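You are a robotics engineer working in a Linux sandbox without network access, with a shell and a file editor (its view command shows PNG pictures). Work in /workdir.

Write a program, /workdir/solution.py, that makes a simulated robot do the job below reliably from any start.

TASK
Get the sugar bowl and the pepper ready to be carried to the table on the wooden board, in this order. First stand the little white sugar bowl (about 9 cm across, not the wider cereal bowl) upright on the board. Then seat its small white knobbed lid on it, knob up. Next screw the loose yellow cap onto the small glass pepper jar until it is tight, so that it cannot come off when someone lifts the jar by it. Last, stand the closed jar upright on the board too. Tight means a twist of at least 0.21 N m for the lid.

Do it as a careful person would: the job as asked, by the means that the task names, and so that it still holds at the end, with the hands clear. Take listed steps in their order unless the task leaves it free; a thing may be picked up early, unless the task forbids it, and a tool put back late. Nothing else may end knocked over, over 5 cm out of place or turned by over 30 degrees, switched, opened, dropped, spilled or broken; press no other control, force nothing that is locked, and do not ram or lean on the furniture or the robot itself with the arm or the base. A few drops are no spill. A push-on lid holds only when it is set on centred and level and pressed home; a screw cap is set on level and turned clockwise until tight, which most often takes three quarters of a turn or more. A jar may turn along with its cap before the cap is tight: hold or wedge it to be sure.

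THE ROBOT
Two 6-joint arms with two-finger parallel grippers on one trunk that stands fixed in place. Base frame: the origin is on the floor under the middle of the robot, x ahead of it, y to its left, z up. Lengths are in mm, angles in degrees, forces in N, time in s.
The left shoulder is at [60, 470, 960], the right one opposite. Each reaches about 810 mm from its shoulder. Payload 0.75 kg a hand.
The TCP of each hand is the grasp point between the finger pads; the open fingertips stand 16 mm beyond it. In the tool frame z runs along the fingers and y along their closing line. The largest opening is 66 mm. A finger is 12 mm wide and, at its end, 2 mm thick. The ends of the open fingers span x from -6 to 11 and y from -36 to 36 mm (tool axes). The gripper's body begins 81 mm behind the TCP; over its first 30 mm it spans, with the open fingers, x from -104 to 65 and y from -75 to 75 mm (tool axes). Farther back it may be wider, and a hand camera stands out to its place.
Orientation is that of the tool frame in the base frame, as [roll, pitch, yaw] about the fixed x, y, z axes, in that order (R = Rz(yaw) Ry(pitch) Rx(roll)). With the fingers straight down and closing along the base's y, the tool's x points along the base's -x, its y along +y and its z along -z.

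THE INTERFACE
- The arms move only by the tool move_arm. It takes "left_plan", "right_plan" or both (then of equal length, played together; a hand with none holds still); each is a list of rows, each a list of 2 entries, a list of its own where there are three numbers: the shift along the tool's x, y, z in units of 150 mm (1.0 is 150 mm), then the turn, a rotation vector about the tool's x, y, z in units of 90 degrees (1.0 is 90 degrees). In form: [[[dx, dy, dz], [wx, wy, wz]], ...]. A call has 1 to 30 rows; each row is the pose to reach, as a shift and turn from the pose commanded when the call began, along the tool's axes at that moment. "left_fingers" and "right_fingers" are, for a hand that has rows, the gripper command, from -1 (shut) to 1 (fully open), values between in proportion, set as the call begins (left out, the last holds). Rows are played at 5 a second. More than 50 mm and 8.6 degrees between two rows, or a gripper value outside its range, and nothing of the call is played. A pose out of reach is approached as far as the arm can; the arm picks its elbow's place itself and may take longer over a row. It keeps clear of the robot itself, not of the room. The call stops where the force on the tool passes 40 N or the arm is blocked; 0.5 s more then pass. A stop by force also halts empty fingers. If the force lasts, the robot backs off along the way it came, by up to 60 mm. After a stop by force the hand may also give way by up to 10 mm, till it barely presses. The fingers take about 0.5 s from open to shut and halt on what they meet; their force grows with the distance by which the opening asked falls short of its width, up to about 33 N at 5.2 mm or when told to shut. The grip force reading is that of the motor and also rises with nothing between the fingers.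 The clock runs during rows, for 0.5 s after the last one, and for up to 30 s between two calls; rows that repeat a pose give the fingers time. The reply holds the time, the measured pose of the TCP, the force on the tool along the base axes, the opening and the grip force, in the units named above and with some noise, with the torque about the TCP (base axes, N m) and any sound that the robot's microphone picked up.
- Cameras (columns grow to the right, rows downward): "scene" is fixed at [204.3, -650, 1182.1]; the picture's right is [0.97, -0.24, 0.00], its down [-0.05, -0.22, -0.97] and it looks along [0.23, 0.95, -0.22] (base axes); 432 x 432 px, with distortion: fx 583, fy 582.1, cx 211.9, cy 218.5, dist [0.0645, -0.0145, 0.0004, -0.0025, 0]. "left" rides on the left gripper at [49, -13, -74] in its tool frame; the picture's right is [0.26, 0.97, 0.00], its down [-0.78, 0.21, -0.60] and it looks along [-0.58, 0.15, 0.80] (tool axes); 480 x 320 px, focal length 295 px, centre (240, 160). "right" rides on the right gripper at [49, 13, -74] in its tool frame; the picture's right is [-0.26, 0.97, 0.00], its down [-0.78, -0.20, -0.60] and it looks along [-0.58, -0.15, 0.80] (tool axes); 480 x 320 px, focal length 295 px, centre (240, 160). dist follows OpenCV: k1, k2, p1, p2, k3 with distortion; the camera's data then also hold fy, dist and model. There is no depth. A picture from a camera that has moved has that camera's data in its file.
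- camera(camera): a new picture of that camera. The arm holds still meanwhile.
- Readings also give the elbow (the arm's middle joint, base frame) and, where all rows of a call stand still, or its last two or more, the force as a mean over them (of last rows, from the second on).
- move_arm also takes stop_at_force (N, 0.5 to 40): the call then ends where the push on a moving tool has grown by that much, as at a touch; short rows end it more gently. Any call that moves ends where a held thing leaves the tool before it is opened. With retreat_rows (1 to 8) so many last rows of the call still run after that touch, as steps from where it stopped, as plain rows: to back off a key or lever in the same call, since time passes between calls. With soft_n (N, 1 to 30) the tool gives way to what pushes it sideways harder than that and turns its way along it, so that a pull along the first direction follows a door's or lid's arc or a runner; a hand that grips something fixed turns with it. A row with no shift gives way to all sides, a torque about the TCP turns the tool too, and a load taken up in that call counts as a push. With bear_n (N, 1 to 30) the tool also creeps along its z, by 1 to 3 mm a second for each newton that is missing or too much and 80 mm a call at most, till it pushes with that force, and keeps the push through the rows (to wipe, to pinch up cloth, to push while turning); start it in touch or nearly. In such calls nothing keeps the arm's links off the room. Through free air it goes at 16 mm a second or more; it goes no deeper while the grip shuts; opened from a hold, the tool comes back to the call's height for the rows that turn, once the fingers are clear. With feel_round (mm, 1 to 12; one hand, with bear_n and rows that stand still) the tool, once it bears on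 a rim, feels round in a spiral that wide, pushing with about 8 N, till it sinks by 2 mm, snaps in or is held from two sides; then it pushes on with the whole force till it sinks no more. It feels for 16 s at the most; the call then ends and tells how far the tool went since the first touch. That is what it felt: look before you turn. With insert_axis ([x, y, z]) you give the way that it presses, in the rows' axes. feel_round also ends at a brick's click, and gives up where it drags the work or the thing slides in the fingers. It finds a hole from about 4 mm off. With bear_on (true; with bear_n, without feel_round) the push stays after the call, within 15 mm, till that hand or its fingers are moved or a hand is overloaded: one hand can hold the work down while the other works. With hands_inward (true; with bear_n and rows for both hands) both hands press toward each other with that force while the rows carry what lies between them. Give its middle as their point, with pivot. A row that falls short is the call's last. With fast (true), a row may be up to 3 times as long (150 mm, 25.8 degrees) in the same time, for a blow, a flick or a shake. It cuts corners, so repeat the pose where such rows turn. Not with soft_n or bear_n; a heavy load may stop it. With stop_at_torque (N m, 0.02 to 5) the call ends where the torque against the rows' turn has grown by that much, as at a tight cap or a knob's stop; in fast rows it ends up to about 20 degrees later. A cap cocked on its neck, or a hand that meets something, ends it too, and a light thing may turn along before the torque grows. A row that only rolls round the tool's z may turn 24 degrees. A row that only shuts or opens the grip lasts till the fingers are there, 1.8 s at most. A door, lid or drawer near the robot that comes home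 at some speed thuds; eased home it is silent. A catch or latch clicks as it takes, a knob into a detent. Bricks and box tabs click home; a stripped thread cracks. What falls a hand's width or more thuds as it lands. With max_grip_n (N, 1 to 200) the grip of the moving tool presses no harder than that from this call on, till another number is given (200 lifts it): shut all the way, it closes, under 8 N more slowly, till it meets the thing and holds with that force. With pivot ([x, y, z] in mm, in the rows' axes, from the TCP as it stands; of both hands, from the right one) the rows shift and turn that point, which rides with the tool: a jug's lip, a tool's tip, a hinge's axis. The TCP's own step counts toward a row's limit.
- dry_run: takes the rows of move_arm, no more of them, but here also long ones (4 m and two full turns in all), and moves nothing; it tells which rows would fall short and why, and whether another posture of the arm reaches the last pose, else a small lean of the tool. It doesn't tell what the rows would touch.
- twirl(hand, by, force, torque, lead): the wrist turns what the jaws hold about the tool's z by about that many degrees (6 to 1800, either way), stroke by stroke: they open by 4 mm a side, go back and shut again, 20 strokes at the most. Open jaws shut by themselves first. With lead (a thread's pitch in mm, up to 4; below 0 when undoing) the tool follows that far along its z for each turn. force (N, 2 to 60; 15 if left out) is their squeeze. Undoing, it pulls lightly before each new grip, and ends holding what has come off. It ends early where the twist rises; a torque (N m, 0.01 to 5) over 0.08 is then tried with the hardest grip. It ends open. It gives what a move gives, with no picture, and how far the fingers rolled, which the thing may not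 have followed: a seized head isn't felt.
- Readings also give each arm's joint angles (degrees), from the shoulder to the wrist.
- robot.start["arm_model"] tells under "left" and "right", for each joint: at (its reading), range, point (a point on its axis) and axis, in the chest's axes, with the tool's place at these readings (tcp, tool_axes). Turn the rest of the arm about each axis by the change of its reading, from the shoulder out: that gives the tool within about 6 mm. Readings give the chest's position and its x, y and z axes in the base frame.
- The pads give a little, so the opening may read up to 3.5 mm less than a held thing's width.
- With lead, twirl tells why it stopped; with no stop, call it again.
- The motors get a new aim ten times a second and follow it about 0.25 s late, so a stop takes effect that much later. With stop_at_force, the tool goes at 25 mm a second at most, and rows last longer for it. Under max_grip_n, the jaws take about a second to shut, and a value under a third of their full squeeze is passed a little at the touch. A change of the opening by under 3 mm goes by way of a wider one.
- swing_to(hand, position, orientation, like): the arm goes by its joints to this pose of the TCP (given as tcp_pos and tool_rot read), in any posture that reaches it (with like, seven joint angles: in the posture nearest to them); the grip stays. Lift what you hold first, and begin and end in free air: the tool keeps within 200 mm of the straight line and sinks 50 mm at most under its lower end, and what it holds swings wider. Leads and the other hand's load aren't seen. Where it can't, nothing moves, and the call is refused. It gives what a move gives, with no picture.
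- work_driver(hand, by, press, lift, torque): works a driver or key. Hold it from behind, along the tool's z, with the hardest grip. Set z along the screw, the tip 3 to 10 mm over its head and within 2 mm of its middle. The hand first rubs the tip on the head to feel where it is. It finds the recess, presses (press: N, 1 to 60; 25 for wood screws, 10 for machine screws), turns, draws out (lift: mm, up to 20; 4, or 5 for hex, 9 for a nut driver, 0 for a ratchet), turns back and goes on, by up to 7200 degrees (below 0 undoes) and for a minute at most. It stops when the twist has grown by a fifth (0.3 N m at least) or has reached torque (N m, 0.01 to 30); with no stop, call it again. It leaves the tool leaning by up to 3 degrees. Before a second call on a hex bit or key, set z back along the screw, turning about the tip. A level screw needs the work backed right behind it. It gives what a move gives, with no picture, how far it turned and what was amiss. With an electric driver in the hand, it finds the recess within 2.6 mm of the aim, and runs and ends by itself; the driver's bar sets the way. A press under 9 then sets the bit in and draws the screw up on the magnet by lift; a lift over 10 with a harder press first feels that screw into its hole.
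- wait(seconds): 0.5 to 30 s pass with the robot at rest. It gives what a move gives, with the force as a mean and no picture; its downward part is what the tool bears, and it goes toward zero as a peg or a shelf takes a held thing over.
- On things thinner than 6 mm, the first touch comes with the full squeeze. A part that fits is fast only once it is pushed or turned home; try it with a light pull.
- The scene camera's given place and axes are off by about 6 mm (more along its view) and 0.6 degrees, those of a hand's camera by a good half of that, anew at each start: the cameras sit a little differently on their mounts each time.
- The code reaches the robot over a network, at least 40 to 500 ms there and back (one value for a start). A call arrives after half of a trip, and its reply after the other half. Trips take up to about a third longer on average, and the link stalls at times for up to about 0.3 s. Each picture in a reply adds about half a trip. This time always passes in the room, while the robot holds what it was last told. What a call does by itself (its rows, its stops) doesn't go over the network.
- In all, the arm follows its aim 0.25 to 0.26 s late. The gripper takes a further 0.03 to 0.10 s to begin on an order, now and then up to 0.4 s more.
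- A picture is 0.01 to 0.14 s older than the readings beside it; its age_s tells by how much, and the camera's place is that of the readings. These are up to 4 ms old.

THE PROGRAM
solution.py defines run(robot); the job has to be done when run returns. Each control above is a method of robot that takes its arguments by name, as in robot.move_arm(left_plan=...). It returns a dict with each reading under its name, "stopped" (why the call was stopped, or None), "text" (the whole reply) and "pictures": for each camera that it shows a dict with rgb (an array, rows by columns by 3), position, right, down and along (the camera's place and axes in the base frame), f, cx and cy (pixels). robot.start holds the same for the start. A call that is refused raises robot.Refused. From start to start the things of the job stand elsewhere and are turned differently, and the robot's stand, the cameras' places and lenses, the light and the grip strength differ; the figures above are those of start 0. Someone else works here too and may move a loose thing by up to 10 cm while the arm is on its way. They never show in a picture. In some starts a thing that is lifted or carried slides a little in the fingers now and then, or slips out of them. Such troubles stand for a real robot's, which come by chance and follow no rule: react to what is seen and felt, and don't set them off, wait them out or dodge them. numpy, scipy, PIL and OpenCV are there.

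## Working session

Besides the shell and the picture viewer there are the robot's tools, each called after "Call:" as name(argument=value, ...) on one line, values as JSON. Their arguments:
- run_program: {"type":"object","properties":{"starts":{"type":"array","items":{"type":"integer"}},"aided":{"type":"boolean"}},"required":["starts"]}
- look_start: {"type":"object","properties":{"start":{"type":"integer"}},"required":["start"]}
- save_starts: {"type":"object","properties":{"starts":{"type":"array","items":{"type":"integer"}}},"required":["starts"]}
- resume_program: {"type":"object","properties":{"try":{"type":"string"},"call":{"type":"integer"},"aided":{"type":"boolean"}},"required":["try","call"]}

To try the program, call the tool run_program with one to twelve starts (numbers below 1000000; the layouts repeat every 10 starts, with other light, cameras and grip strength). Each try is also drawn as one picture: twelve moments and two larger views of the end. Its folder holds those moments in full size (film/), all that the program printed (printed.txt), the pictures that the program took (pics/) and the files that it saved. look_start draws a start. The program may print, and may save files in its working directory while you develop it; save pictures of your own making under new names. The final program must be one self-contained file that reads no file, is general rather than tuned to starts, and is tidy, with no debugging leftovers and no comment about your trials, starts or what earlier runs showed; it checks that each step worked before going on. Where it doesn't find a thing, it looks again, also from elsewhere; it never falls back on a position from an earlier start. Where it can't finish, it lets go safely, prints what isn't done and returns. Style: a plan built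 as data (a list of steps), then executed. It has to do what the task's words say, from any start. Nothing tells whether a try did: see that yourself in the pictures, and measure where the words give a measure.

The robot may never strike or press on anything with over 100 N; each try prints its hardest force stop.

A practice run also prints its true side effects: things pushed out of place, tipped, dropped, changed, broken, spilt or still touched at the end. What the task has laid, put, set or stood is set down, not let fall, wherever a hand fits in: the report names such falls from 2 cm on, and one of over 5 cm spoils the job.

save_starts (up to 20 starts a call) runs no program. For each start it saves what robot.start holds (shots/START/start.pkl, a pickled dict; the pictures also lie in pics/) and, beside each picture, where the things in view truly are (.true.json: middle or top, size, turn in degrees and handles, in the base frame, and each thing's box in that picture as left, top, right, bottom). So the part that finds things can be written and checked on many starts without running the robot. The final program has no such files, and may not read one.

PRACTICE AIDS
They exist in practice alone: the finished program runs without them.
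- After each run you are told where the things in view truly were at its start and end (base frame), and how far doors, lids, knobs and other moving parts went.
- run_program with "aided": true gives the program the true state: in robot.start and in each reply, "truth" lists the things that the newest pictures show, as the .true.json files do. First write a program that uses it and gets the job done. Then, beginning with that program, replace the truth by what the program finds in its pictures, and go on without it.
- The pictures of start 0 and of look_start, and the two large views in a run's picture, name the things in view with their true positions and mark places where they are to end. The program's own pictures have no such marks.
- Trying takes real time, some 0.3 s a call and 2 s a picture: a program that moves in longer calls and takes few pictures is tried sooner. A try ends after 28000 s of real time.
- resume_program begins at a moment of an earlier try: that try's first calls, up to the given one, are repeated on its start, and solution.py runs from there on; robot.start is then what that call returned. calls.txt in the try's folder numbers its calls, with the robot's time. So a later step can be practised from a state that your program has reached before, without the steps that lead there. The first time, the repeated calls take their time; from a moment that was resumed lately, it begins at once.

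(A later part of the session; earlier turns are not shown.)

```bash
cd /workdir && cat parts/30_views.py parts/40_things.py
```

```text
# ---------------------------------------------------------------- pictures and calibration

COUNTER_GUESS = 850.0
MAP_ORIGIN, MAP_SIZE = np.array([200, -480]), (520, 1080)      # the counter from above, 1 mm a pixel
PATCH = 11
FINGER = np.array([(x, y, z) for xs, ys, z in (((-3, 8), (0, 2), 17), ((-26, 21), (6, 27), -45)) for x in xs for y in ys])
FINGER_BASE = np.array([(x, y, z) for x in (-20, 23) for y in (4, 28) for z in (-37, -66)])
ERROR_SPREAD = np.r_[np.tile([0.8, 0.2, 0.2, 2, 2, 3, 3.5, 3.5, 3.5, 0.35, 0.35, 0.35], 2), 3]


class View:
    """A picture of a hand's camera with the camera's true pose."""

    def __init__(self, arm, picture):
        self.arm, self.joints, self.opening, self.rgb = arm, arm.joints, arm.width, picture["rgb"]
        self.lens = np.array([[picture["f"], 0, picture["cx"] - 0.5], [0, picture["f"], picture["cy"] - 0.5], [0, 0, 1]])
        self.place(arm.errors)
        colour = self.rgb.astype(np.float32)
        self.grey = np.log(colour.mean(2) + 10)
        soft = cv2.blur(colour, (7, 7))
        pale = (soft.mean(2) > 60) & (soft.min(2) > 0.73 * soft.max(2))
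        self.pale = cv2.erode(pale.astype(np.uint8), np.ones((5, 5), np.uint8))

    def place(self, errors):
        self.position, self.axes = self.arm.camera_pose(self.joints, errors)

    def project(self, points):
        local = (points - self.position) @ self.axes @ self.lens.T
        return local[..., :2] / np.maximum(local[..., 2:], 1.0)

    def onto(self, pixels, z):
        """Where the rays of these pixels meet the level plane at height z."""
        rays = np.c_[pixels, np.ones(len(pixels))] @ np.linalg.inv(self.lens).T @ self.axes.T
        return self.position + rays * (z - self.position[2]) / rays[:, 2:]

    @cached_property
    def clear(self):
        """Where the hand's own fingers don't hide the room."""
        tcp, tool = self.arm.pose(self.joints)
        fingers = np.zeros(self.grey.shape, np.uint8)
        for side, part in product((-1, 1), (FINGER, FINGER_BASE)):
            corners = tcp + (part + [0, self.opening / 2, 0]) * [1, side, 1] @ tool.T
            cv2.fillConvexPoly(fingers, cv2.convexHull(self.project(corners).astype(np.int32)), 1)
        return (cv2.dilate(fingers, np.ones((9, 9), np.uint8)) == 0).astype(np.float32)

    @cached_property
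    def colour(self):
        """The picture with the counter's grey made 1."""
        counter = self.rgb[(self.pale > 0) & (self.clear > 0)]
        return cv2.GaussianBlur(self.rgb / np.float32(np.median(counter, 0) if len(counter) > 500 else 150), (0, 0), 0.7)

    @cached_property
    def cues(self):
        """How much each pixel looks like each material, from 0 to 1."""
        red, green, blue = self.colour.transpose(2, 0, 1)
        light, warm = self.colour.mean(2), (red - blue) / (red + 0.05)
        spots = cv2.morphologyEx(cv2.GaussianBlur(self.grey, (0, 0), 0.6), cv2.MORPH_BLACKHAT, np.ones((5, 5), np.uint8))
        spots = cv2.medianBlur(cv2.blur(spots, (5, 5)), 5)
        spots = spots / np.median(np.r_[spots[(self.pale > 0) & (self.clear > 0)], 0.02])
        yellow = ramp((green - blue) / (red + 0.05), 0.42, 0.55) * ramp(warm, 0.55, 0.7) * ramp(light, 0.2, 0.35)
        neutral = ramp(np.abs(warm), 0.2, 0.12) * ramp(light, 0.35, 0.6)
        return {"yellow": yellow, "stone": neutral * ramp(spots, 0.4, 0.7), "china": neutral * ramp(spots, 0.75, 0.35),
                "wood": ramp(warm, 0.22, 0.34) * ramp(light, 0.35, 0.5) * ramp(green / (red + 0.05), 0.4, 0.5) * (1 - yellow),
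                "pepper": np.maximum(ramp(light, 0.65, 0.4), ramp(spots, 2.5, 5))}

    def from_above(self, image, z, reach=2.2):
        """An image of this view laid onto the map at height z, and where it is known."""
        corner = np.r_[MAP_ORIGIN, z] - self.position
        warp = self.lens @ self.axes.T @ np.c_[np.eye(3)[:, :2], corner]
        x, y = np.ogrid[:MAP_SIZE[0], :MAP_SIZE[1]]
        near = np.hypot(x + corner[0], y + corner[1]) < -reach * corner[2]
        ahead = warp[2, 0] * x + warp[2, 1] * y + warp[2, 2] > 30
        flags = cv2.INTER_LINEAR | cv2.WARP_INVERSE_MAP
        inside = cv2.warpPerspective(np.ones(image.shape[:2], np.float32), warp, MAP_SIZE, flags=flags) > 0.99
        return cv2.warpPerspective(image, warp, MAP_SIZE, flags=flags), inside & (near & ahead).T

    def speckle(self, z):
        """The counter's speckle from above, and where whole patches of it show."""
        blur = max(0.3, 0.5 * self.lens[0, 0] / (self.position[2] - z))
        layers, known = self.from_above(np.dstack([cv2.GaussianBlur(self.grey, (0, 0), blur), self.pale]), z)
        mask = (known & (layers[..., 1] > 0.99)).astype(np.float32)
        fine = cv2.GaussianBlur(layers[..., 0], (0, 0), 0.8)
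        coarse = cv2.GaussianBlur(fine * mask, (0, 0), 4) / (cv2.GaussianBlur(mask, (0, 0), 4) + 1e-6)
        return (fine - coarse) * mask, cv2.erode(mask, np.ones((2 * PATCH + 1,) * 2, np.uint8), borderValue=0) > 0


def ramp(value, none, full):
    return np.clip((value - none) / (full - none), 0, 1)


def peak_offset(before, peak, after):
    return (before - after) / (2 * (before + after - 2 * peak) - 1e-9)


def match_speckle(first, second, radius):
    """Pairs of map points that show the same speckle in two views from above, or None."""
    both, edge = first[1] & second[1], PATCH + radius + 1
    both[:edge] = both[-edge:] = both[:, :edge] = both[:, -edge:] = False
    step = int(max(7, np.sqrt(both.sum() / 70)))
    pairs = []
    for y, x in np.argwhere(both[::step, ::step]) * step:
        patch, field = (image[y - r:y + r + 1, x - r:x + r + 1]
                        for image, r in ((first[0], PATCH), (second[0], PATCH + radius)))
        likeness = cv2.matchTemplate(field, patch, cv2.TM_CCOEFF_NORMED)
        _, best, _, (i, j) = cv2.minMaxLoc(likeness)
        if best > 0.55 and 0 < min(i, j) and max(i, j) < 2 * radius:
            pairs.append([[x, y], [x + i - radius + peak_offset(*likeness[j, i - 1:i + 2]),
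                                   y + j - radius + peak_offset(*likeness[j - 1:j + 2, i])]])
    if len(pairs) < 12:
        return None
    pairs = np.array(pairs, float)
    agree = cv2.findHomography(pairs[:, 0], pairs[:, 1], cv2.RANSAC, 1.5 if radius > 5 else 0.7)[1]
    return pairs[agree.ravel() > 0] + MAP_ORIGIN if agree is not None and agree.sum() >= 12 else None


def calibrate(arms, views, counter):
    """Fit the arms' errors and the counter's height so that all views agree on the speckle.

    Gives the height and the typical disagreement in pixels."""
    def apply(values):
        for arm, errors in zip(arms, values[:24].reshape(2, 12)):
            arm.errors = errors.copy()
        for view in views:
            view.place(view.arm.errors)
        return COUNTER_GUESS + values[24]

    def disagreement(values):
        z = apply(values)
        return [(b.project(a.onto(in_a, z)) - in_b).ravel() for a, b, in_a, in_b in matches]

    def cost(values):
        misses = np.concatenate(disagreement(values))
        weight = np.sqrt(6 * len(views) / len(misses)) / 0.3       # a view's points share its reading's noise
        return np.r_[weight * misses / np.sqrt(1 + np.abs(misses) / 0.7), values / ERROR_SPREAD]

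    values = np.r_[arms[0].errors, arms[1].errors, counter - COUNTER_GUESS]
    for radius in (36, 12, 3):
        z = apply(values)
        speckles, matches = [view.speckle(z) for view in views], []
        for i, j in zip(*np.triu_indices(len(views), 1)):
            pairs = match_speckle(speckles[i], speckles[j], radius)
            if pairs is not None:
                points = np.dstack([pairs, np.full(pairs.shape[:2], z)])
                matches.append((views[i], views[j], views[i].project(points[:, 0]), views[j].project(points[:, 1])))
        if not all(any(view.arm is arm for pair in matches for view in pair[:2]) for arm in arms):
            return counter, np.inf
        values = least_squares(cost, values, x_scale=ERROR_SPREAD, max_nfev=12).x
    return apply(values), np.median(np.abs(np.concatenate(disagreement(values))))


# ---------------------------------------------------------------- finding things

class Shape:
    """A round thing, from the (radius, height) corners of its section and the material of some discs in it."""

    def __init__(self, name, corners, material, discs):
        self.name, self.material, self.discs = name, material, discs
        corners = np.array(corners, float)
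        self.radius, self.height = corners.max(0)
        along = np.r_[0, np.cumsum(np.linalg.norm(np.diff(corners, axis=0), axis=1))]
        r, z = (gaussian_filter1d(np.interp(np.arange(0, along[-1], 0.5), along, c), 1, mode="nearest") for c in corners.T)
        slope = np.arctan2(-np.gradient(r), np.gradient(z))[:, None]
        angle = np.radians(np.arange(0, 361, 3))
        ring = np.stack([np.cos(angle), np.sin(angle), 0 * angle], -1)
        self.points = r[:, None, None] * ring + z[:, None, None] * UP
        self.normals = np.cos(slope)[..., None] * ring + np.sin(slope)[..., None] * UP
        self.solid = cv2.fillPoly(np.zeros((440, 440), np.uint8), [np.round(4 * np.c_[r, z + 1]).astype(np.int32)], 1)

    def outline(self, eye):
        """The points and normals of the edges that show from `eye`, all in the shape's own axes."""
        surface = np.concatenate([self.points, self.normals], -1)
        facing = np.sum(self.normals * (eye - self.points), -1)
        found = []
        for a, b in ((np.s_[:-1], np.s_[1:]), (np.s_[:, :-1], np.s_[:, 1:])):
            turns = facing[a] * facing[b] < 0
            share = (facing[a][turns] / (facing[a][turns] - facing[b][turns]))[:, None]
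            found.append(surface[a][turns] * (1 - share) + surface[b][turns] * share)
        found = np.vstack(found)
        found = found[np.unique(np.round(found[:, :3] / 2.5), axis=0, return_index=True)[1]]
        points, normals = found[:, :3], found[:, 3:]
        rays = (eye - points) / np.linalg.norm(eye - points, axis=1, keepdims=True)
        way = (points + 0.5 * normals)[:, None] + rays[:, None] * np.arange(1, 100, 1.5)[:, None]
        cells = np.clip(np.round(4 * np.array([way[..., 2] + 1, span(way, [0, 0])])).astype(int), 0, 439)
        shows = ~self.solid[cells[0], cells[1]].any(1)
        return points[shows], normals[shows]


BOWL = Shape("sugar bowl", [(0, 0), (27, 0), (29, 4), (36, 12), (42, 22), (44.5, 33), (43.5, 42), (40.5, 51), (37.6, 57),
                            (38.5, 60), (39, 62.5), (38, 64.3), (36.5, 65), (35, 64.3), (34, 62.5), (33.5, 58), (36.5, 50),
                            (40.5, 33), (38, 23), (25, 7), (0, 6)], "china", [(44.5, 36), (39, 62.5), (34, 62.5)])
LID = Shape("sugar bowl's lid", [(0, 0), (32, 0), (32, 7), (38.5, 7), (39.2, 8.5), (38.5, 10), (26, 14.5), (9, 18), (5.3, 21),
                                 (5.3, 25), (8.5, 28), (9.7, 31.5), (8.3, 34.5), (5, 35.7), (0, 36)], "china", [(39.2, 8.5), (9.7, 31.5)])
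JAR = Shape("pepper jar", [(0, 0), (21.5, 0), (21.5, 70), (20, 75), (17, 79), (17, 100), (0, 100)], "pepper", [(21.5, 68), (17, 90), (16, 99)])
CAP = Shape("yellow cap", [(0, 0), (19.3, 0), (19.3, 17), (18.3, 18), (0, 18)], "yellow", [(19.3, 17), (19.3, 3)])
CLOSED_JAR = Shape("closed pepper jar", [(0, 0), (21.5, 0), (21.5, 70), (20, 75), (17, 79), (17, 85.5), (19.3, 85.5),
                                         (19.3, 102.5), (18.3, 103.5), (0, 103.5)], "pepper", [(21.5, 68)])
CEREAL_BOWL = Shape("cereal bowl", [(0, 0), (35, 0), (58, 22), (70, 45), (75, 67), (73, 68), (71, 66), (66, 45), (54, 24), (32, 6), (0, 5)],
                    "china", [(75, 67), (71, 67)])


@dataclass
class Pose:
    """Where a round thing is: the middle of its foot, its axis, and the share of its outline that was seen there."""
    foot: np.ndarray
    axis: np.ndarray
    match: float = 0.0

    def at(self, height):
        return self.foot + height * self.axis

    def axes(self):
        across = np.cross(self.axis, [1.0, 0, 0])
        across /= np.linalg.norm(across)
        return np.c_[np.cross(across, self.axis), across, self.axis]


def edge_evidence(view, shape, pose, pivot, reach):
    """For each point of the outline: how edge-like the picture is across it, every half pixel up to `reach`
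    on both sides, and how far the point moves across for a shift or a tilt of the shape."""
    axes = pose.axes()
    points, normals = shape.outline((view.position - pose.foot) @ axes)
    points, normals = pose.foot + points @ axes.T, normals @ axes.T
    pixels = view.project(points)
    along = view.project(points + 0.1 * np.cross(normals, points - view.position) / 100) - pixels
    along /= np.linalg.norm(along, axis=1, keepdims=True) + 1e-9
    across = along @ [[0, 1], [-1, 0]]
    moves = list(np.eye(3)) + [np.radians(np.cross(axis, points - pivot)) for axis in np.eye(3)[:2]]
    rates = np.transpose([np.sum((view.project(points + move) - pixels) * across, 1) for move in moves])
    grid = (pixels[:, None, None] + across[:, None, None] * np.arange(-reach - 1, reach + 1.1, 0.5)[:, None, None]
            + along[:, None, None] * np.arange(-3.0, 4, 1.5)[:, None]).astype(np.float32)
    layers = np.dstack([np.log(view.colour + 0.1), view.clear])
    strips = cv2.remap(layers, grid.reshape(len(grid), -1, 2), None, cv2.INTER_LINEAR).reshape(*grid.shape[:3], 4).mean(2)
    known = np.minimum(strips[:, 4:, 3], strips[:, :-4, 3]) > 0.99
    step = np.linalg.norm(strips[:, 4:, :3] - strips[:, :-4, :3], axis=-1)
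    strength = step / (step + 0.2)
    usual = np.sum(strength * known, 1, keepdims=True) / np.maximum(known.sum(1, keepdims=True), 1)
    keep = known[:, 2 * reach] & ((points - view.position) @ view.axes[:, 2] > 20)
    return ((strength - usual) * known)[keep], rates[keep]


def fit(shape, views, pose, spread, pivot=0.0):
    """The pose near `pose` whose outline lies best on the views' edges.

    `spread` tells how far it may be off: along x, y, z and tilted about x and y, round its axis' point at `pivot`."""
    spread, random, moved = np.array(spread, float), np.random.default_rng(0), np.zeros(5)
    for reach, scale in ((24, 1.0), (8, 0.3), (8, 0.1)):
        centre = pose.at(pivot)
        evidence, rates = (np.vstack(part) for part in zip(*(edge_evidence(v, shape, pose, centre, reach) for v in views)))
        if len(rates) < 25:
            return Pose(pose.foot, pose.axis)
        rows, best, width = np.arange(len(rates)), np.zeros(5), scale * spread
        for blur in np.geomspace(6 * scale + 0.5, 0.5, 6):
            smooth = gaussian_filter1d(evidence, blur, axis=1)
            smooth[:, [0, -1]] = 0
            trials = best + width * random.normal(size=(400, 5))
            cells = np.clip(np.round(2 * (trials @ rates.T + reach)).astype(int), 0, 4 * reach)
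            score = smooth[rows, cells].sum(1) - 0.3 * np.sum(((moved + trials) / (spread + 1e-9)) ** 2, 1)
            elite = trials[np.argsort(score)[-16:]]
            best, width = elite.mean(0), np.maximum(elite.std(0), 0.4 * width)
        moved += best
        axis = turn([*best[3:], 0]) @ pose.axis
        pose = Pose(centre + best[:3] - pivot * axis, axis)
    peaks = evidence.argmax(1) / 2 - reach - rates @ best
    return Pose(pose.foot, pose.axis, np.sum((np.abs(peaks) < 1.5) & (evidence.max(1) > 0.08)) / max(len(peaks), 80))


def summed_map(views, z, layers_of):
    """The sum over the views of some layers on the map at height z; the last layer counts the views."""
    total = 0
    for view in views:
        layers, known = view.from_above(np.dstack([view.cues[layers_of], np.log(view.colour[..., 2] + 0.1), view.clear]).astype(np.float32), z)
        known = cv2.erode((known & (layers[..., 2] > 0.99)).astype(np.float32), np.ones((5, 5), np.uint8))
        gx, gy = (cv2.Sobel(cv2.GaussianBlur(layers[..., 1], (0, 0), 0.8), -1, *order, scale=1 / 8) for order in ((1, 0), (0, 1)))
        size = gx * gx + gy * gy + 0.03 ** 2
        total += np.dstack([layers[..., 0], (gx * gx - gy * gy) / size, 2 * gx * gy / size, known]) * known[..., None]
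    return total


def likely_places(shape, views, level, area, count=2):
    """The places in an area at which the views best show the shape's circles, filled with its material."""
    y, x = np.mgrid[-80:81, -80:81].astype(np.float32)
    distance, angle, filled, edged = np.hypot(x, y), np.arctan2(y, x), 0, 0
    for radius, height in shape.discs:
        material, even, odd, seen = summed_map(views, level + height, shape.material).transpose(2, 0, 1)
        disc, ring = (distance < radius).astype(np.float32), np.exp(-(distance - radius) ** 2 / 3)
        mean = lambda layer, kernel, size: cv2.filter2D(layer, -1, kernel) / (cv2.filter2D(seen, -1, size) + 0.5 * size.sum())
        filled += mean(material, disc, disc)
        edged += mean(even, ring * np.cos(2 * angle), ring) + mean(odd, ring * np.sin(2 * angle), ring)
    score, places = filled * edged * area, []
    for _ in range(count):
        place = cv2.minMaxLoc(score)[3]
        places.append(np.r_[place + MAP_ORIGIN, level])
        cv2.circle(score, place, 12, 0, -1)
    return places


def extent(views, material, z):
    """The part of the map covered by the largest level surface of a material at height z."""
    cue, _, _, seen = summed_map(views, z, material).transpose(2, 0, 1)
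    mask = (cv2.blur(cue, (9, 9)) > 0.6 * cv2.blur(seen, (9, 9)) + 0.1).astype(np.uint8)
    mask = cv2.morphologyEx(mask, cv2.MORPH_OPEN, np.ones((25, 25), np.uint8))
    outlines = cv2.findContours(mask, cv2.RETR_EXTERNAL, cv2.CHAIN_APPROX_SIMPLE)[0]
    surface = np.zeros_like(mask)
    if outlines:
        cv2.fillConvexPoly(surface, cv2.convexHull(max(outlines, key=cv2.contourArea)), 1)
    return surface > 0
```

```bash
cd /workdir && cat parts/50_handling.py
```

```text
# ---------------------------------------------------------------- handling

BOARD_THICKNESS = 22
WORKING_DEPTH = 270     # from the counter's front edge; other things stand behind that
MARGIN = 16             # what hands and loads keep sideways from other things
MAP = np.dstack(np.meshgrid(*(MAP_ORIGIN[i] + np.arange(MAP_SIZE[i]) for i in range(2))))


def box(xs, ys, zs):
    edges = (np.linspace(*ends, int(np.ptp(ends) / 15) + 2) for ends in (xs, ys, zs))
    return np.stack(np.meshgrid(*edges), -1).reshape(-1, 3)


BODY = np.vstack([box((35, 65), (-35, 35), (-95, -62)), box((-25, 35), (-75, 75), (-110, -81)),
                  box((-110, -25), (-25, 25), (-120, -94)), box((-35, 35), (-40, 40), (-230, -125))])


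def hand_points(opening):
    """Points all over the hand, in the tool's axes."""
    finger = np.vstack([FINGER[:4] + share * (FINGER[4:] - FINGER[:4]) for share in np.linspace(0, 1.6, 9)])
    return np.vstack([BODY] + [(finger + [0, opening / 2, 0]) * [1, side, 1] for side in (-1, 1)])


OPEN_HAND = hand_points(FULL_OPENING)


@dataclass(frozen=True)
class Grip:
    """A way to pinch and carry a thing."""
    height: float       # of the pinch over the thing's foot
    offsets: tuple      # of the pinch from the thing's axis, along the closing line
    pad: tuple          # the place of the pinch in the tool's axes
    tilts: tuple        # of the hand, the best first
    swivels: tuple      # of the hand out of the arm's plane, the best first
    opening: float      # on the way in and out
    widths: tuple       # between which the fingers halt on it
    clearance: float    # under it on the way
    pace: float         # on the way, in mm a row


SOME_SWIVELS = (0, 15, -15, 30, -30, 45, -45)
ALL_SWIVELS = SOME_SWIVELS + (60, -60, 90, -90, 120, -120)
RIM_GRIP = Grip(58, (-36.3, 36.3), (2.5, 0, 7), (15, 25, 35, 45, 52), SOME_SWIVELS, 30, (1, 12), 22, 10)
KNOB_GRIP = Grip(31.5, (0,), (2.5, 0, 7), (10, 20, 30, 40, 50, 60), SOME_SWIVELS, 44, (13, 21), 10, 10)
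JAR_GRIP = Grip(62, (0,), (2.5, 0, 5), (85, 75, 65, 55), SOME_SWIVELS, 66, (37, 45), 6, 4)
CAP_GRIP = Grip(11, (0,), (0, 0, 10), (0, 15, 30, 45), ALL_SWIVELS, 60, (33, 41), 10, 8)
GRIPS = {BOWL: RIM_GRIP, LID: KNOB_GRIP, JAR: JAR_GRIP, CLOSED_JAR: JAR_GRIP, CAP: CAP_GRIP}


def look_up(layer, points):
    """A map's values under some points."""
    cells = np.clip(np.round(points[..., :2] - MAP_ORIGIN), 0, np.array(MAP_SIZE) - 1).astype(int)
    return layer[cells[..., 1], cells[..., 0]]


def headroom(terrain, points):
    """How far the points could sink before one of them touches the terrain."""
    return np.min(points[..., 2] - look_up(terrain, points), axis=-1)


def inset(area):
    """How far each point of the map lies inside an area."""
    return cv2.distanceTransform(area.astype(np.uint8), cv2.DIST_L2, 5)


class Counter:
    """What is known of the counter: its height and front edge, the board's area on the map and the pose of each thing."""

    def __init__(self):
        self.level, self.front, self.board, self.poses, self.hands = COUNTER_GUESS, None, None, {}, []

    def working_area(self):
        return (MAP[..., 0] > self.front) & (MAP[..., 0] < self.front + WORKING_DEPTH) | self.board

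    def surface(self, point):
        return self.level + BOARD_THICKNESS * float(look_up(self.board, point))

    def ceiling(self):
        """A height well over all the things."""
        return max([self.level + 140] + [pose.foot[2] + shape.height + 32 for shape, pose in self.poses.items()])

    def heights(self, *ignored):
        """The height of the board and of the things at each point of the map."""
        heights = (self.level + BOARD_THICKNESS * self.board).astype(np.float32)
        for shape, pose in self.poses.items():
            if shape not in ignored:
                under = span(MAP, pose.foot) < shape.radius
                heights[under] = np.maximum(heights[under], pose.foot[2] + shape.height)
        return heights

    def terrain(self, hand, *ignored):
        """The height that a hand has to keep over each point of the map."""
        heights = self.heights(*ignored)
        for other in self.hands:
            if other is not hand and other.held:
                tcp, tool = other.pose()
                points = tcp + hand_points(other.width) @ tool.T
                cells = np.clip(np.round(points[:, :2] - MAP_ORIGIN), 0, np.array(MAP_SIZE) - 1).astype(int)
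                np.maximum.at(heights, (cells[:, 1], cells[:, 0]), points[:, 2])
        return cv2.dilate(heights, cv2.getStructuringElement(cv2.MORPH_ELLIPSE, (2 * MARGIN + 1,) * 2))

    def spots(self, shape, on_board, cost):
        """The places at which a thing has room to stand, those of least `cost` first."""
        level = self.level + BOARD_THICKNESS * on_board
        room = inset(self.working_area() & (np.abs(self.heights(shape) - level) < 1))
        places = MAP[::15, ::15][room[::15, ::15] > shape.radius + 30]
        return [at_height(place, level) for place in places[np.argsort(cost(places))]]


class Hand(Arm):
    """An arm that looks at, takes, carries and sets down the things on the counter."""

    def __init__(self, robot, name, counter):
        super().__init__(robot, name)
        self.counter = counter
        self.held = self.pinched = self.hold = None     # the shape in the fingers, the pinch, its pose in the tool's axes
        counter.hands.append(self)

    # -------- moving the empty hand

    def free_height(self, tool):
        """The TCP's height at which the whole hand is over everything."""
        return self.counter.ceiling() - (OPEN_HAND @ tool[2]).min()

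    def above(self, tcp, tool, extra=0):
        """The point raised over everything, and drawn toward the shoulder as far as the arm needs it."""
        tcp, back = at_height(tcp, max(tcp[2], self.free_height(tool) + extra)), -direction(self.heading(tcp))
        return next((tcp + d * back for d in range(0, 150, 10) if self.posture(tcp + d * back, tool) is not None), tcp)

    def rise(self, extra=0):
        tcp, tool = self.pose()
        if tcp[2] < self.free_height(tool) + extra - 8:
            self.go(self.above(tcp, tool, extra), step=30)

    def travel(self, tcp, tool):
        """Go over everything to a pose; the more the hand tilts on the way, the lower its fingers swing."""
        extra = 70 * (abs(lean(-tool[:, 2]) - lean(-self.pose()[1][:, 2])) / 90) ** 2
        self.rise(extra)
        high = self.above(tcp, tool, extra)
        self.swing(high, tool)
        if np.linalg.norm(high - tcp) > 5:
            self.go(tcp, tool)

    def park(self):
        tcp = np.array([280, 400 * self.side, self.counter.level + 250])
        self.travel(tcp, self.facing(tcp))

    # -------- looking

    def look(self):
        return View(self, self.robot.camera(camera=self.name)["pictures"][self.name])

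    def look_around(self, point, rolls=(-50, 50, 0)):
        """Views of a point through the open fingers, from several sides."""
        views = []
        for roll in rolls:
            for tilt in (0, 15, 30, 45, 60):
                tool = self.facing(point, tilt, roll)
                sight = tool @ self.mount[0]
                tcp = point + sight * max((self.free_height(tool) - point[2]) / max(sight[2], 1), 0.3)
                if span(tcp, point) < 250 and self.posture(tcp, tool) is not None:
                    self.travel(tcp, tool)
                    views.append(self.look())
                    break
        if not views:
            raise Trouble(f"the {self.name} hand can't look at {np.round(point)}")
        return views

    # -------- taking

    def pinch(self, grip, point, tilt, swivel, offset):
        tool = tool_axes(self.heading(point) + swivel, tilt)
        return point + tool @ ([0, offset, 0] - np.array(grip.pad)), tool

    def pinches(self, grip, point, terrain):
        """The (tilt, swivel, offset) with which the hand can come in to a point and lift from it, the best first."""
        choices = sorted((i + j + k / 2, tilt, swivel, offset) for i, tilt in enumerate(grip.tilts)
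                         for j, swivel in enumerate(grip.swivels) for k, offset in enumerate(grip.offsets))
        way_in = np.vstack([hand_points(grip.opening) - [0, 0, back] for back in (0, 30, 60)])
        for _, *choice in choices:
            tcp, tool = self.pinch(grip, point, *choice)
            if headroom(terrain, tcp + way_in @ tool.T) > 1 and self.posture(tcp + 30 * UP, tool) is not None:
                yield choice

    def way(self, shape, grip, goals):
        """The first of the goals to which this hand can move a thing, the pinch for it and the swivel there; or None."""
        terrain = self.counter.terrain(self, shape)
        firsts = [self.pinched] if self.held else list(self.pinches(grip, self.counter.poses[shape].at(grip.height), terrain))
        for goal in islice(goals, 25 if firsts else 0):
            for first, last in product(firsts, self.pinches(grip, goal + grip.height * UP, terrain)):
                if first[::2] == last[::2]:
                    return goal, first, last[1]
        return None

    def take(self, shape, grip, pinch):
        """Look at a thing from close by, then pinch it."""
        pose = self.counter.poses[shape]
        tcp, tool = self.pinch(grip, pose.at(grip.height), *pinch)
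        self.travel(tcp - 60 * tool[:, 2], tool)
        for back, opening in ((60, FULL_OPENING), (28, grip.opening)):
            self.go(tcp - back * tool[:, 2], tool, within=3)
            if abs(self.width - opening) > 3:
                self.fingers(opening)
            seen = fit(shape, [self.look()], pose, [3, 3, 0, 0, 0])
            note('take', shape.name, pinch, 'shift', seen.foot - pose.foot, 'match', round(seen.match, 2)); self.robot.compare(shape, seen)
            if seen.match < 0.25:
                raise Trouble(f"the {shape.name} isn't where it was")
        if grip.tilts[0] > 80: seen = pose
        tcp += seen.foot - pose.foot
        self.go(tcp, tool, step=8, within=1.5)
        note('  at grasp', self.pose()[0] - tcp)
        self.hold_at(seen)
        self.held, self.pinched = shape, pinch
        self.fingers(0)
        note('  width', self.width, 'moved by grip', self.pose()[0] - tcp)
        if not grip.widths[0] < self.width < grip.widths[1]:
            self.let_go()
            raise Trouble(f"the {self.name} hand missed the {shape.name}")

    # -------- carrying

    def hold_at(self, pose):
        tcp, tool = self.pose()
        self.hold = Pose((pose.foot - tcp) @ tool, pose.axis @ tool)

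    def load(self):
        """The pose of the held thing."""
        tcp, tool = self.pose()
        return Pose(tcp + tool @ self.hold.foot, tool @ self.hold.axis)

    def check_load(self):
        """See how the held thing lies in the fingers now."""
        if GRIPS[self.held] is JAR_GRIP:
            return
        before = self.load()
        pose = fit(self.held, [self.look()], before, [3, 3, 3, 5, 5], GRIPS[self.held].height)
        note('  in hand', self.held.name, 'shift', pose.foot - before.foot, 'axis', pose.axis * 57.3, 'match', round(pose.match, 2), 'width', self.width); self.robot.compare(self.held, pose)
        if pose.match > 0.3:
            self.hold_at(pose)

    def swivel(self):
        """How far the hand is turned out of the arm's plane."""
        tool = self.pose()[1]
        return (np.degrees(np.arctan2(-tool[0, 1], tool[1, 1])) - self.heading(self.load().foot) + 180) % 360 - 180

    def holding_at(self, foot, swivel):
        """The pose of the hand in which the held thing stands upright at `foot`."""
        tool = self.pose()[1]
        axis = tool @ self.hold.axis
        righting = np.cross(axis, UP)
        tool = turn(lean(axis) * righting / (np.linalg.norm(righting) + 1e-9)) @ tool
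        heading = np.degrees(np.arctan2(-tool[0, 1], tool[1, 1]))
        tool = turn((self.heading(foot) + swivel - heading) * UP) @ tool
        return foot - tool @ self.hold.foot, tool

    def carry(self, goal, swivel):
        """Bring the held thing to just over `goal`, by the way on which it stays lowest."""
        shape, grip, start, first = self.held, GRIPS[self.held], self.load().foot, self.swivel()
        terrain, room = self.counter.terrain(self, shape), inset(self.counter.working_area())
        body = shape.points[::8, ::6].reshape(-1, 3) @ self.hold.axes().T
        points = np.vstack([hand_points(self.width), self.hold.foot + body])
        across, ways = np.cross(goal - start, UP) / (span(start, goal) + 1e-9), []
        for bend in range(-100, 101, 20):
            shares = np.linspace(0, 1, int((span(start, goal) + abs(bend)) / 10) + 2)
            feet = np.array([at_height(start + s * (goal - start) + np.sin(np.pi * s) * bend * across, self.counter.level)
                             for s in shares])
            poses = [self.holding_at(foot, first + s * (swivel - first)) for foot, s in zip(feet, shares)]
            lifts = np.array([grip.clearance - headroom(terrain, tcp + points @ tool.T) for tcp, tool in poses])
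            lifts = np.max(lifts - 1.5 * span(feet[:, None], feet), axis=1)
            astray = np.maximum(shape.radius + 15 - look_up(room, feet), 0)
            ways.append((lifts.max() + abs(bend) / 3 + astray.max(),
                         [(tcp + lift * UP, tool) for (tcp, tool), lift in zip(poses, lifts)]))
        note('  carry cost', [round(w[0]) for w in ways], len(poses))
        ways.sort(key=lambda way: way[0])
        poses = next((way for _, way in ways if all(self.posture(*pose) is not None for pose in way[1:-1:3])), ways[0][1])
        self.go(*poses[0], step=grip.pace, within=2.5)
        self.follow(self.through(poses[1:], grip.pace))

    def set_down(self, foot):
        """Lower the held thing onto what is under `foot`."""
        swivel = self.swivel()
        self.go(*self.holding_at(foot + 6 * UP, swivel), step=GRIPS[self.held].pace, within=1)
        note('  over', self.load().foot - foot, self.force)
        for _ in range(3):
            self.go(*self.holding_at(foot - 2 * UP, swivel), step=3)
            note('  down', self.load().foot - foot, self.force)
            if self.load().foot[2] < foot[2] + 0.5:
                break
        self.counter.poses[self.held] = Pose(at_height(self.load().foot, foot[2]), UP)

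    def put_back(self):
        """Get rid of what the hand holds, where it was taken from."""
        least, most = GRIPS[self.held].widths
        foot = self.counter.poses[self.held].foot
        if least < self.width < most and np.linalg.norm(self.load().foot - foot) > 4:
            self.carry(foot, self.swivel())
            self.set_down(foot)
        self.let_go()

    def let_go(self):
        """Open the fingers and draw them back."""
        self.fingers(GRIPS[self.held].opening)
        self.held = None
        tcp, tool = self.pose()
        self.go(tcp - 60 * tool[:, 2] + 5 * UP, tool, step=12)
        self.fingers(FULL_OPENING)
```

```bash
cd /workdir && cat parts/60_job.py parts/hook.py
```

```text
# ---------------------------------------------------------------- the job

LID_SEAT = 58           # the height of the lid's foot over the bowl's
CAP_SEAT = 85.5         # the height of the tight cap's foot over the jar's
THREAD_START = 89       # the same where the cap is just set on
TWIST = 0.35            # N m; well over what counts as tight, as the wrist's friction blurs the reading
STROKE = 120            # how far the wrist turns the cap before it takes a new grip
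TRIES = 4
HOLDING_GRIP = replace(JAR_GRIP, tilts=(85,))       # leaves room for the other hand over the jar
TURNING_GRIP = replace(CAP_GRIP, tilts=(0,))

# The poses from which each hand looks over the counter: heading and distance from its shoulder, height, tilt, roll.
SURVEY = {
    "right": [(30, 300, 270, -10, 0), (52, 390, 260, -10, 40), (58, 450, 210, -5, 60), (45, 480, 190, 0, 130),
              (50, 520, 170, 25, 0), (42, 470, 190, -5, -70), (40, 380, 170, -18, -20)],
    "left": [(-25, 280, 290, -12, 0), (-48, 360, 280, -10, -58), (-60, 500, 170, 0, -75), (-58, 450, 210, -5, -28),
             (-57, 560, 170, 25, 0), (-52, 490, 180, 0, 78), (-50, 420, 180, -15, 30), (-20, 420, 220, -5, 60)],
}


class Job:
    """The steps of the job, and the checks that tell whether each is done."""

    def __init__(self, robot):
        self.robot = robot
        self.counter = Counter()
        self.poses = self.counter.poses
        self.left, self.right = Hand(robot, "left", self.counter), Hand(robot, "right", self.counter)
        self.calibrated = self.tightened = False

    # -------- finding the things

    def survey(self):
        """Look over the whole counter and find everything anew."""
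        counter, views = self.counter, []
        self.left.park()
        for hand in (self.right, self.left):
            for heading, distance, height, tilt, roll in SURVEY[hand.name]:
                tcp = at_height(hand.shoulder + distance * direction(heading), counter.level + height)
                hand.swing(tcp, hand.facing(tcp, tilt, roll))
                views.append(hand.look())
            hand.park()
        if not self.calibrated:
            counter.level, miss = calibrate(counter.hands, views, counter.level)
            note('calibration', counter.level, miss); self.robot.calibrated(counter)
            self.calibrated = miss < 1
        top, counter.board = extent(views, "stone", counter.level), extent(views, "wood", counter.level + BOARD_THICKNESS)
        if not (self.calibrated and top.any() and counter.board.any()):
            raise Trouble("the counter or the board wasn't seen")
        counter.front = MAP_ORIGIN[0] + np.percentile(top.argmax(1)[top.any(1)], 30)
        note('front', counter.front, 'board', MAP[counter.board].mean(0), counter.board.sum())
        self.poses.clear()
        self.poses[CEREAL_BOWL] = self.find(CEREAL_BOWL, views)
        self.poses[LID] = lid = self.find(LID, views, LID_SEAT)
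        if lid.foot[2] > counter.surface(lid.foot) + LID_SEAT / 2:
            self.poses[BOWL] = fit(BOWL, views, Pose(lid.foot - LID_SEAT * UP, UP), [4, 4, 0, 0, 0])
        else:
            self.poses[BOWL] = self.find(BOWL, views)
        cap = self.find(CAP, views, CAP_SEAT)
        if cap.foot[2] > counter.surface(cap.foot) + CAP_SEAT / 2:
            self.poses[CLOSED_JAR] = fit(CLOSED_JAR, views, Pose(cap.foot - CAP_SEAT * UP, UP), [3, 3, 0, 0, 0])
        else:
            self.poses[CAP], self.poses[JAR], self.tightened = cap, self.find(JAR, views), False
        self.robot.gauge(counter)
        for s, p in self.poses.items(): note('found', s.name, p.foot, round(p.match, 2)); self.robot.compare(s, p)

    def find(self, shape, views, seat=0):
        """The best match for a thing that stands on the counter or the board, or at the height `seat` over them."""
        counter = self.counter
        surfaces = ((counter.level, (MAP[..., 0] > counter.front) & ~counter.board),
                    (counter.level + BOARD_THICKNESS, counter.board))
        places = [place for height, (level, area) in product({0, seat}, surfaces)
                  for place in likely_places(shape, views, level + height, area)]
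        poses = [fit(shape, views, Pose(place, UP), [5, 5, 0, 0, 0]) for place in places]
        note('  find', shape.name, [float(round(p.match, 2)) for p in poses])
        return max(poses, key=lambda pose: pose.match)

    def refit(self, shape, views, spread, before=None):
        """Fit a thing anew where it should be."""
        before = before or self.poses[shape]
        pose = fit(shape, views, before, spread, shape.height / 2)
        note('refit', shape.name, len(views), 'shift', pose.foot - before.foot, 'axis', pose.axis * 57.3, 'match', round(pose.match, 2)); self.robot.compare(shape, pose)
        if pose.match < 0.22:
            raise Trouble(f"the {shape.name} isn't where it should be")
        return pose

    def inspect(self, hand, shape):
        """Look at a standing thing from close by."""
        views = hand.look_around(self.poses[shape].at(0.7 * shape.height))
        self.poses[shape] = self.refit(shape, views, [4, 4, 0, 0, 0])

    def inspect_lid(self):
        views = self.left.look_around(self.poses[BOWL].at(LID_SEAT))
        self.poses[BOWL] = self.refit(BOWL, views, [2, 2, 0, 0, 0])
        self.poses[LID] = self.refit(LID, views, [3, 3, 3, 5, 5])

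    # -------- moving the things

    def move(self, hand, shape, grip, goals):
        """Set a thing down on the first goal that suits the hand, which keeps hold of it."""
        way = hand.way(shape, grip, goals)
        if way is None and not hand.held:
            self.bring_near(hand, shape, grip)
            way = hand.way(shape, grip, goals)
        if way is None:
            raise Trouble(f"the {hand.name} hand has no way to move the {shape.name}")
        self.transfer(hand, shape, grip, *way)

    def transfer(self, hand, shape, grip, goal, pinch, swivel):
        note('transfer', hand.name, shape.name, self.poses[shape].foot, '->', goal, pinch, swivel)
        if not hand.held:
            hand.take(shape, grip, pinch)
        if goal is self.poses[shape].foot:
            return
        hand.lift(10, step=4)
        hand.check_load()
        hand.carry(goal, swivel)
        hand.check_load()
        hand.set_down(goal)

    def bring_near(self, hand, shape, grip):
        """Move a thing, by either hand, to where `hand` can get at it with this grip."""
        foot, terrain = self.poses[shape].foot, self.counter.terrain(hand, shape)
        handy = 460 if hand is self.right else 620
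        spots = self.counter.spots(shape, False, lambda places: span(places, foot) + 4 * np.maximum(span(places, hand.shoulder) - handy, 0))
        spots = list(islice((spot for spot in spots[:150] if span(spot, foot) > 20
                             and any(hand.pinches(grip, spot + grip.height * UP, terrain))), 10))
        for helper, other in ((self.right, self.left), (self.left, self.right)):
            way = helper.way(shape, GRIPS[shape], spots)
            if way:
                other.park()
                self.transfer(helper, shape, GRIPS[shape], *way)
                helper.let_go()
                self.inspect(helper, shape)
                helper.park()
                return
        raise Trouble(f"neither hand can get at the {shape.name}")

    def board_spots(self, shape, shift):
        wish = MAP[self.counter.board].mean(0) + shift
        return self.counter.spots(shape, True, lambda places: span(places, wish))

    def work_spots(self, jar):
        """Places for the jar at which the left hand can hold it while the right one gets the cap and turns it."""
        foot = self.poses[jar].foot

        def cost(places):
            to_left, to_right = span(places, self.left.shoulder), span(places, self.right.shoulder)
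            faults = [to_left - 715, to_right - 485, (self.counter.front + 75 - places[:, 0]) / 2]
            if CAP in self.poses:
                wrists = places + (self.left.shoulder[:2] - places) * 130 / to_left[:, None]
                faults += [85 - span(places, self.poses[CAP].foot), 180 - span(wrists, self.poses[CAP].foot)]
            return span(places, foot) + 4 * np.maximum(faults, 0).sum(0)
        good_enough = cost(foot[None, :2])[0] < 70 and not look_up(self.counter.board, foot)
        return [foot] * int(good_enough) + self.counter.spots(jar, False, cost)

    def cap_pinch(self, *ignored):
        terrain = self.counter.terrain(self.right, CAP, *ignored)
        return next(self.right.pinches(TURNING_GRIP, self.poses[CAP].at(TURNING_GRIP.height), terrain), None)

    def hold_jar(self, jar):
        """Have the left hand hold the jar upright and down on the counter, where the right one can work on it."""
        left, before = self.left, self.poses[jar]
        self.move(left, jar, HOLDING_GRIP, self.work_spots(jar))
        if self.poses[jar] is not before:
            left.fingers(FULL_OPENING - 12)         # lets it settle upright
            left.hold_at(self.poses[jar])
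            left.fingers(0)
        left.go(*left.holding_at(self.poses[jar].foot - 5 * UP, left.swivel()), step=3)
        note('regrip', left.width, left.load().foot - self.poses[jar].foot, left.force)
        self.inspect(self.right, jar)
        self.robot.snapshot(self)

    def set_cap_on(self):
        right, jar, pinch = self.right, self.poses[JAR], self.cap_pinch()
        if pinch is None:
            raise Trouble("the right hand can't get at the cap")
        right.take(CAP, TURNING_GRIP, pinch)
        right.lift(10, step=4)
        right.check_load()
        right.carry(jar.at(JAR.height), STROKE / 2)
        self.robot.snapshot(self)
        for _ in range(3):
            right.check_load()
            right.go(*right.holding_at(jar.at(JAR.height + 4), STROKE / 2), step=6, within=0.6)
            note('over neck', right.load().foot - jar.foot); self.left.look(); self.robot.compare(CAP, right.load())
            right.go(*right.holding_at(jar.at(THREAD_START - 4), STROKE / 2), step=2)
            note('on neck', right.load().foot - jar.foot, right.force); self.left.look(); self.robot.compare(CAP, right.load())
            if right.load().foot[2] < jar.foot[2] + THREAD_START + 3:
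                self.poses[CLOSED_JAR] = self.poses.pop(JAR)
                self.left.held, right.held = CLOSED_JAR, None
                del self.poses[CAP]
                return
            right.lift(15, step=4)
        raise Trouble("the cap doesn't go onto the neck")

    def over_cap(self):
        """The pose in which the right hand begins a stroke."""
        return self.right.pinch(TURNING_GRIP, self.poses[CLOSED_JAR].at(CAP_SEAT + 2 + TURNING_GRIP.height), 0, STROKE / 2, 0)

    def tighten(self):
        """Turn the cap, stroke by stroke, until it resists; then see that it sits low and level."""
        right, jar, twist = self.right, self.poses[CLOSED_JAR], 0
        for _ in range(8):
            first = right.joints[5]
            right.fingers(0)
            note('stroke', right.width, right.pose()[0] - jar.foot)
            if right.roll(STROKE, stop_at_torque=TWIST)["stopped"]:
                note('  stopped at', right.joints[5] - first, right.twist)
                right.roll(5)
            twist = -right.twist
            note('  turned', right.joints[5] - first, 'twist', twist, right.pose()[0] - jar.foot); self.left.look(); self.robot.compare(CAP, Pose(jar.at(CAP_SEAT), UP)); self.robot.compare(JAR, jar)
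            right.fingers(54)
            right.roll(first - right.joints[5])
            note('  back', right.twist)
            twist -= right.twist        # the way back shows the wrist's own friction
            if twist > TWIST:
                break
            right.go(*self.over_cap(), step=4, within=1)
        right.lift(30)
        right.fingers(FULL_OPENING)
        cap = self.refit(CAP, right.look_around(jar.at(CAP_SEAT + 10), (-50, 50)), [2, 2, 3, 4, 4], Pose(jar.at(CAP_SEAT), UP))
        self.poses[CLOSED_JAR] = Pose(at_height(cap.foot, jar.foot[2]), UP)
        self.tightened = twist > TWIST and cap.foot[2] < jar.foot[2] + THREAD_START - 1 and lean(cap.axis) < 4
        right.park()

    def clear_hands(self):
        for hand in (self.right, self.left):
            if hand.held:
                hand.put_back()
            hand.rise()
            hand.fingers(FULL_OPENING)
            hand.park()

    # -------- the steps

    def stand_bowl(self):
        self.move(self.left, BOWL, RIM_GRIP, self.board_spots(BOWL, [30, 65]))
        self.left.let_go()
        self.inspect(self.left, BOWL)

    def seat_lid(self):
        self.move(self.left, LID, KNOB_GRIP, [self.poses[BOWL].at(LID_SEAT)])
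        self.left.let_go()
        self.inspect_lid()

    def screw_cap(self):
        if CAP in self.poses:
            if self.cap_pinch(JAR) is None:
                self.bring_near(self.right, CAP, TURNING_GRIP)
            self.hold_jar(JAR)
            self.set_cap_on()
        else:
            self.hold_jar(CLOSED_JAR)
            tcp, tool = self.over_cap()
            self.right.travel(tcp + 40 * UP, tool)
            self.right.go(tcp, tool, step=8, within=1)
        self.tighten()

    def stand_jar(self):
        self.move(self.left, CLOSED_JAR, HOLDING_GRIP if self.left.held else JAR_GRIP, self.board_spots(CLOSED_JAR, [-10, -90]))
        self.left.let_go()
        self.inspect(self.left, CLOSED_JAR)

    # -------- the checks

    def on_board(self, shape):
        pose = self.poses.get(shape)
        return (pose is not None and abs(pose.foot[2] - self.counter.level - BOARD_THICKNESS) < 6
                and look_up(inset(self.counter.board), pose.foot) > shape.radius)

    def bowl_stands(self):
        return self.on_board(BOWL)

    def lid_is_seated(self):
        if BOWL not in self.poses or LID not in self.poses:
            return False
        seat, lid = self.poses[BOWL].at(LID_SEAT), self.poses[LID]
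        return span(lid.foot, seat) < 5 and abs(lid.foot[2] - seat[2]) < 3 and lean(lid.axis) < 4

    def cap_is_tight(self):
        return self.tightened

    def jar_stands(self):
        return self.on_board(CLOSED_JAR)


# Each step: what it is, how it is done, and how to tell that it is done.
PLAN = [
    ("stand the sugar bowl on the board", Job.stand_bowl, Job.bowl_stands),
    ("seat the lid on the sugar bowl", Job.seat_lid, Job.lid_is_seated),
    ("screw the cap tight onto the pepper jar", Job.screw_cap, Job.cap_is_tight),
    ("stand the pepper jar on the board", Job.stand_jar, Job.jar_stands),
]


def run(robot):
    job = Job(robot)
    for _ in range(TRIES):
        try:
            job.survey()
            for name, do, is_done in PLAN:
                if not is_done(job):
                    robot.snapshot(job)
                    do(job)
                if not is_done(job):
                    raise Trouble(f"couldn't {name}")
            job.inspect_lid()
            job.clear_hands()
            if all(is_done(job) for _, _, is_done in PLAN):
                print("Done.")
                return
        except (Trouble, robot.Refused) as trouble:
            print(f"Trouble: {str(trouble)[:70]}")
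            note('TROUBLE', trouble)
            job.clear_hands()
    print("Not done:", "; ".join(name for name, _, is_done in PLAN if not is_done(job)))




# ---- development hook
import pickle as _pickle, time as _time, traceback as _tb
LOG = []; SNAPS = {}; REAL = {}; T0 = _time.time()
def note(*a):
    LOG.append(('note', str(a), None))
    with open('notes.txt', 'a') as f: print(*[round(float(x), 2) if isinstance(x, (float, np.floating)) else x for x in a], file=f)
np.set_printoptions(legacy='1.25', precision=1, suppress=True, linewidth=200)
class _Spy:
    def __init__(self, robot):
        self.r, self.start, self.Refused = robot, robot.start, robot.Refused
        self.n = 0; self.truth = {}; self.keep(robot.start)
        LOG.append(('start', {}, dict(robot.start)))
    def keep(self, o):
        for t in o.get('truth') or []:
            if 'centre' in t and not (t['name'] == 'lid' and t['size'][0] > 45): self.truth[t['name']] = t
    NAMES = {'sugar bowl': 'sugar bowl', "sugar bowl's lid": 'sugar bowl lid', 'pepper jar': 'spice jar', 'yellow cap': 'lid', 'cereal bowl': 'cereal bowl', 'closed pepper jar': 'spice jar'}
    offset = np.zeros(3)
    def calibrated(self, C):
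        _pickle.dump((C.level, [a.errors for a in C.hands]), open('cal.pkl', 'wb'))
    def snapshot(self, job):
        P = lambda p: p and (p.foot, p.axis)
        C = job.counter
        SNAPS[self.n] = dict(level=C.level, front=C.front, board=np.packbits(C.board), poses={s.name: P(p) for s, p in C.poses.items()}, tightened=job.tightened, offset=self.offset,
            hands=[dict(errors=h.errors, trail=h.trail, joints=h.joints, width=h.width, held=h.held and h.held.name, hold=P(h.hold), pinched=h.pinched) for h in C.hands])
        note('snapshot', self.n)
    def gauge(self, C):
        if self.truth and not self.offset.any():
            self.offset = np.median([C.poses[s].at(s.height / 2) - self.truth[self.NAMES[s.name]]['centre'] for s in (BOWL, LID, JAR, CAP)], 0)
            note('gauge', self.offset, 'level', C.level)
    def compare(self, s, p):
        t = self.truth.get(self.NAMES[s.name])
        if t: note('      truth', s.name, 'est-true', p.at(s.height / 2) - self.offset - t['centre'], 'tilt est/true', round(lean(p.axis), 1), t['tilt'], 'true', t['centre'], 'yaw', t['yaw'])
    def __getattr__(self, name):
        def f(**k):
            t0 = _time.time(); o = getattr(self.r, name)(**k); self.n += 1; self.keep(o); REAL[name] = REAL.get(name, 0) + _time.time() - t0
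            LOG.append((name, k, dict(o)))
            extra = [l for l in o['text'].split('\n') if not l.startswith(('t:', 'left_', 'right_', 'chest', 'taken', 'left joints', 'right joints'))]
            if extra: note('  call', self.n, name, extra)
            return o
        return f
_run = run
def run(robot):
    try: _run(_Spy(robot))
    except Exception: print(_tb.format_exc()[-1500:])
    finally: note('real', {k: round(v) for k, v in REAL.items()}, 'total', _time.time() - T0, 'cpu', _time.process_time()); _pickle.dump(LOG, open('log.pkl', 'wb')); _pickle.dump(SNAPS, open('snaps.pkl', 'wb'))
```

```bash
cd /workdir && ls; ls runs 2>/dev/null | tail -20; cat dev/n.sh; cat dev/tr.py; cat dev/resume.py; nproc
```

```text
dev
parts
parts_old
pics
runs
shots
solution.py
start0
006_start3
006_start4
006_start6
006_start7
006_start9
007_start2
008_start2
009_start2
010_start2
010_start5
011_start5
012_start5
013_start0
013_start3
013_start6
014_start1
015_start4
015_start7
015_start8
015_start9
# compact notes
sed -e 's/np.float64(\([^)]*\))/\1/g' -e 's/  */ /g' -e 's/\[ /[/g' /workdir/runs/$1/notes.txt | awk '/^ truth /{sub(/^ truth .* est-true/,"E"); sub(/tilt est\/true/,"tilt"); printf " | %s", $0; next}{printf "\n%s",$0}' | cut -c1-${2:-230}
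import sys; sys.path.insert(0,'/workdir/dev')
from off import *
def tr(run,lo,hi,hands='LR',names=('spice jar','lid')):
    L,arms,V,z=ready(run); n=-1
    for name,k,o in L:
        if o is None: continue
        n+=1
        if lo<=n<=hi:
            s=f"{n} {name[:6]} t{o.get('t',0):.1f} "+''.join(x[0].upper()+str(len(k[x+'_plan'])) for x in('left','right') if x+'_plan' in k)+''.join(f" f{k[x+'_fingers']:.2f}" for x in('left','right') if x+'_fingers' in k)
            if 'left_tcp_pos' in o:
                for a in arms:
                    a.read(o); p,R=a.pose()
                    if a.name[0].upper() in hands: s+=f" | {np.round(p,1)} {lean(-R[:,2]):.1f} w{a.width} g{o[a.name+'_grip_force']} F{a.force}"
                s+=' '+str(o.get('stopped') or '')[:60]+' '.join(l for l in o['text'].split('\n') if 'sound' in l or 'heard' in l)
            for t in o.get('truth') or []:
                if name=='camera' and t['name'] in names and (t['name']!='lid' or t['size'][0]<45): s+=f" {t['name'][-4:]}{t['centre']} {t['tilt']}"
            print(s)
if __name__=='__main__': tr(sys.argv[1],int(sys.argv[2]),int(sys.argv[3]),sys.argv[4],sys.argv[5].split(','))
"""python3 dev/resume.py RUN CALL PROBE.py -> solution.py which restores the job at that snapshot and runs probe(job)"""
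import sys,pickle,base64,zlib,glob
run,call,probe=sys.argv[1],int(sys.argv[2]),sys.argv[3]
L=pickle.load(open(f'/workdir/runs/{run}/log.pkl','rb')); start=dict(L[0][2]); start.pop('truth',None)
start['pictures']={k:{a:b for a,b in v.items() if a!='rgb'} for k,v in start['pictures'].items()}
snap=pickle.load(open(f'/workdir/runs/{run}/snaps.pkl','rb'))[call]
blob=base64.b64encode(zlib.compress(pickle.dumps((start,snap))))
src=''.join(open(f).read() for f in sorted(glob.glob('/workdir/parts/[0-9]*.py')))+open(probe).read()+f'''
def run(robot):
    import base64, zlib
    start, snap = _pickle.loads(zlib.decompress(base64.b64decode({blob!r})))
    robot.start = start; LOG[0] = ('start', {{}}, start); robot.offset = snap['offset']
    job = Job(robot); C = job.counter; job.calibrated = True; job.tightened = snap['tightened']
    S = {{s.name: s for s in globals().values() if isinstance(s, Shape)}}
    C.level, C.front, C.board = snap['level'], snap['front'], np.unpackbits(snap['board'])[:MAP_SIZE[0] * MAP_SIZE[1]].reshape(MAP_SIZE[::-1]) > 0
    C.poses.update({{S[k]: Pose(*v) for k, v in snap['poses'].items()}})
    for h, d in zip(C.hands, snap['hands']):
        h.__dict__.update(d); h.held = S.get(d['held']); h.hold = d['hold'] and Pose(*d['hold'])
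    robot.calibrated(C)
    probe(job)
'''+open('/workdir/parts/hook.py').read()
open('/workdir/solution.py','w').write(src)
2
```

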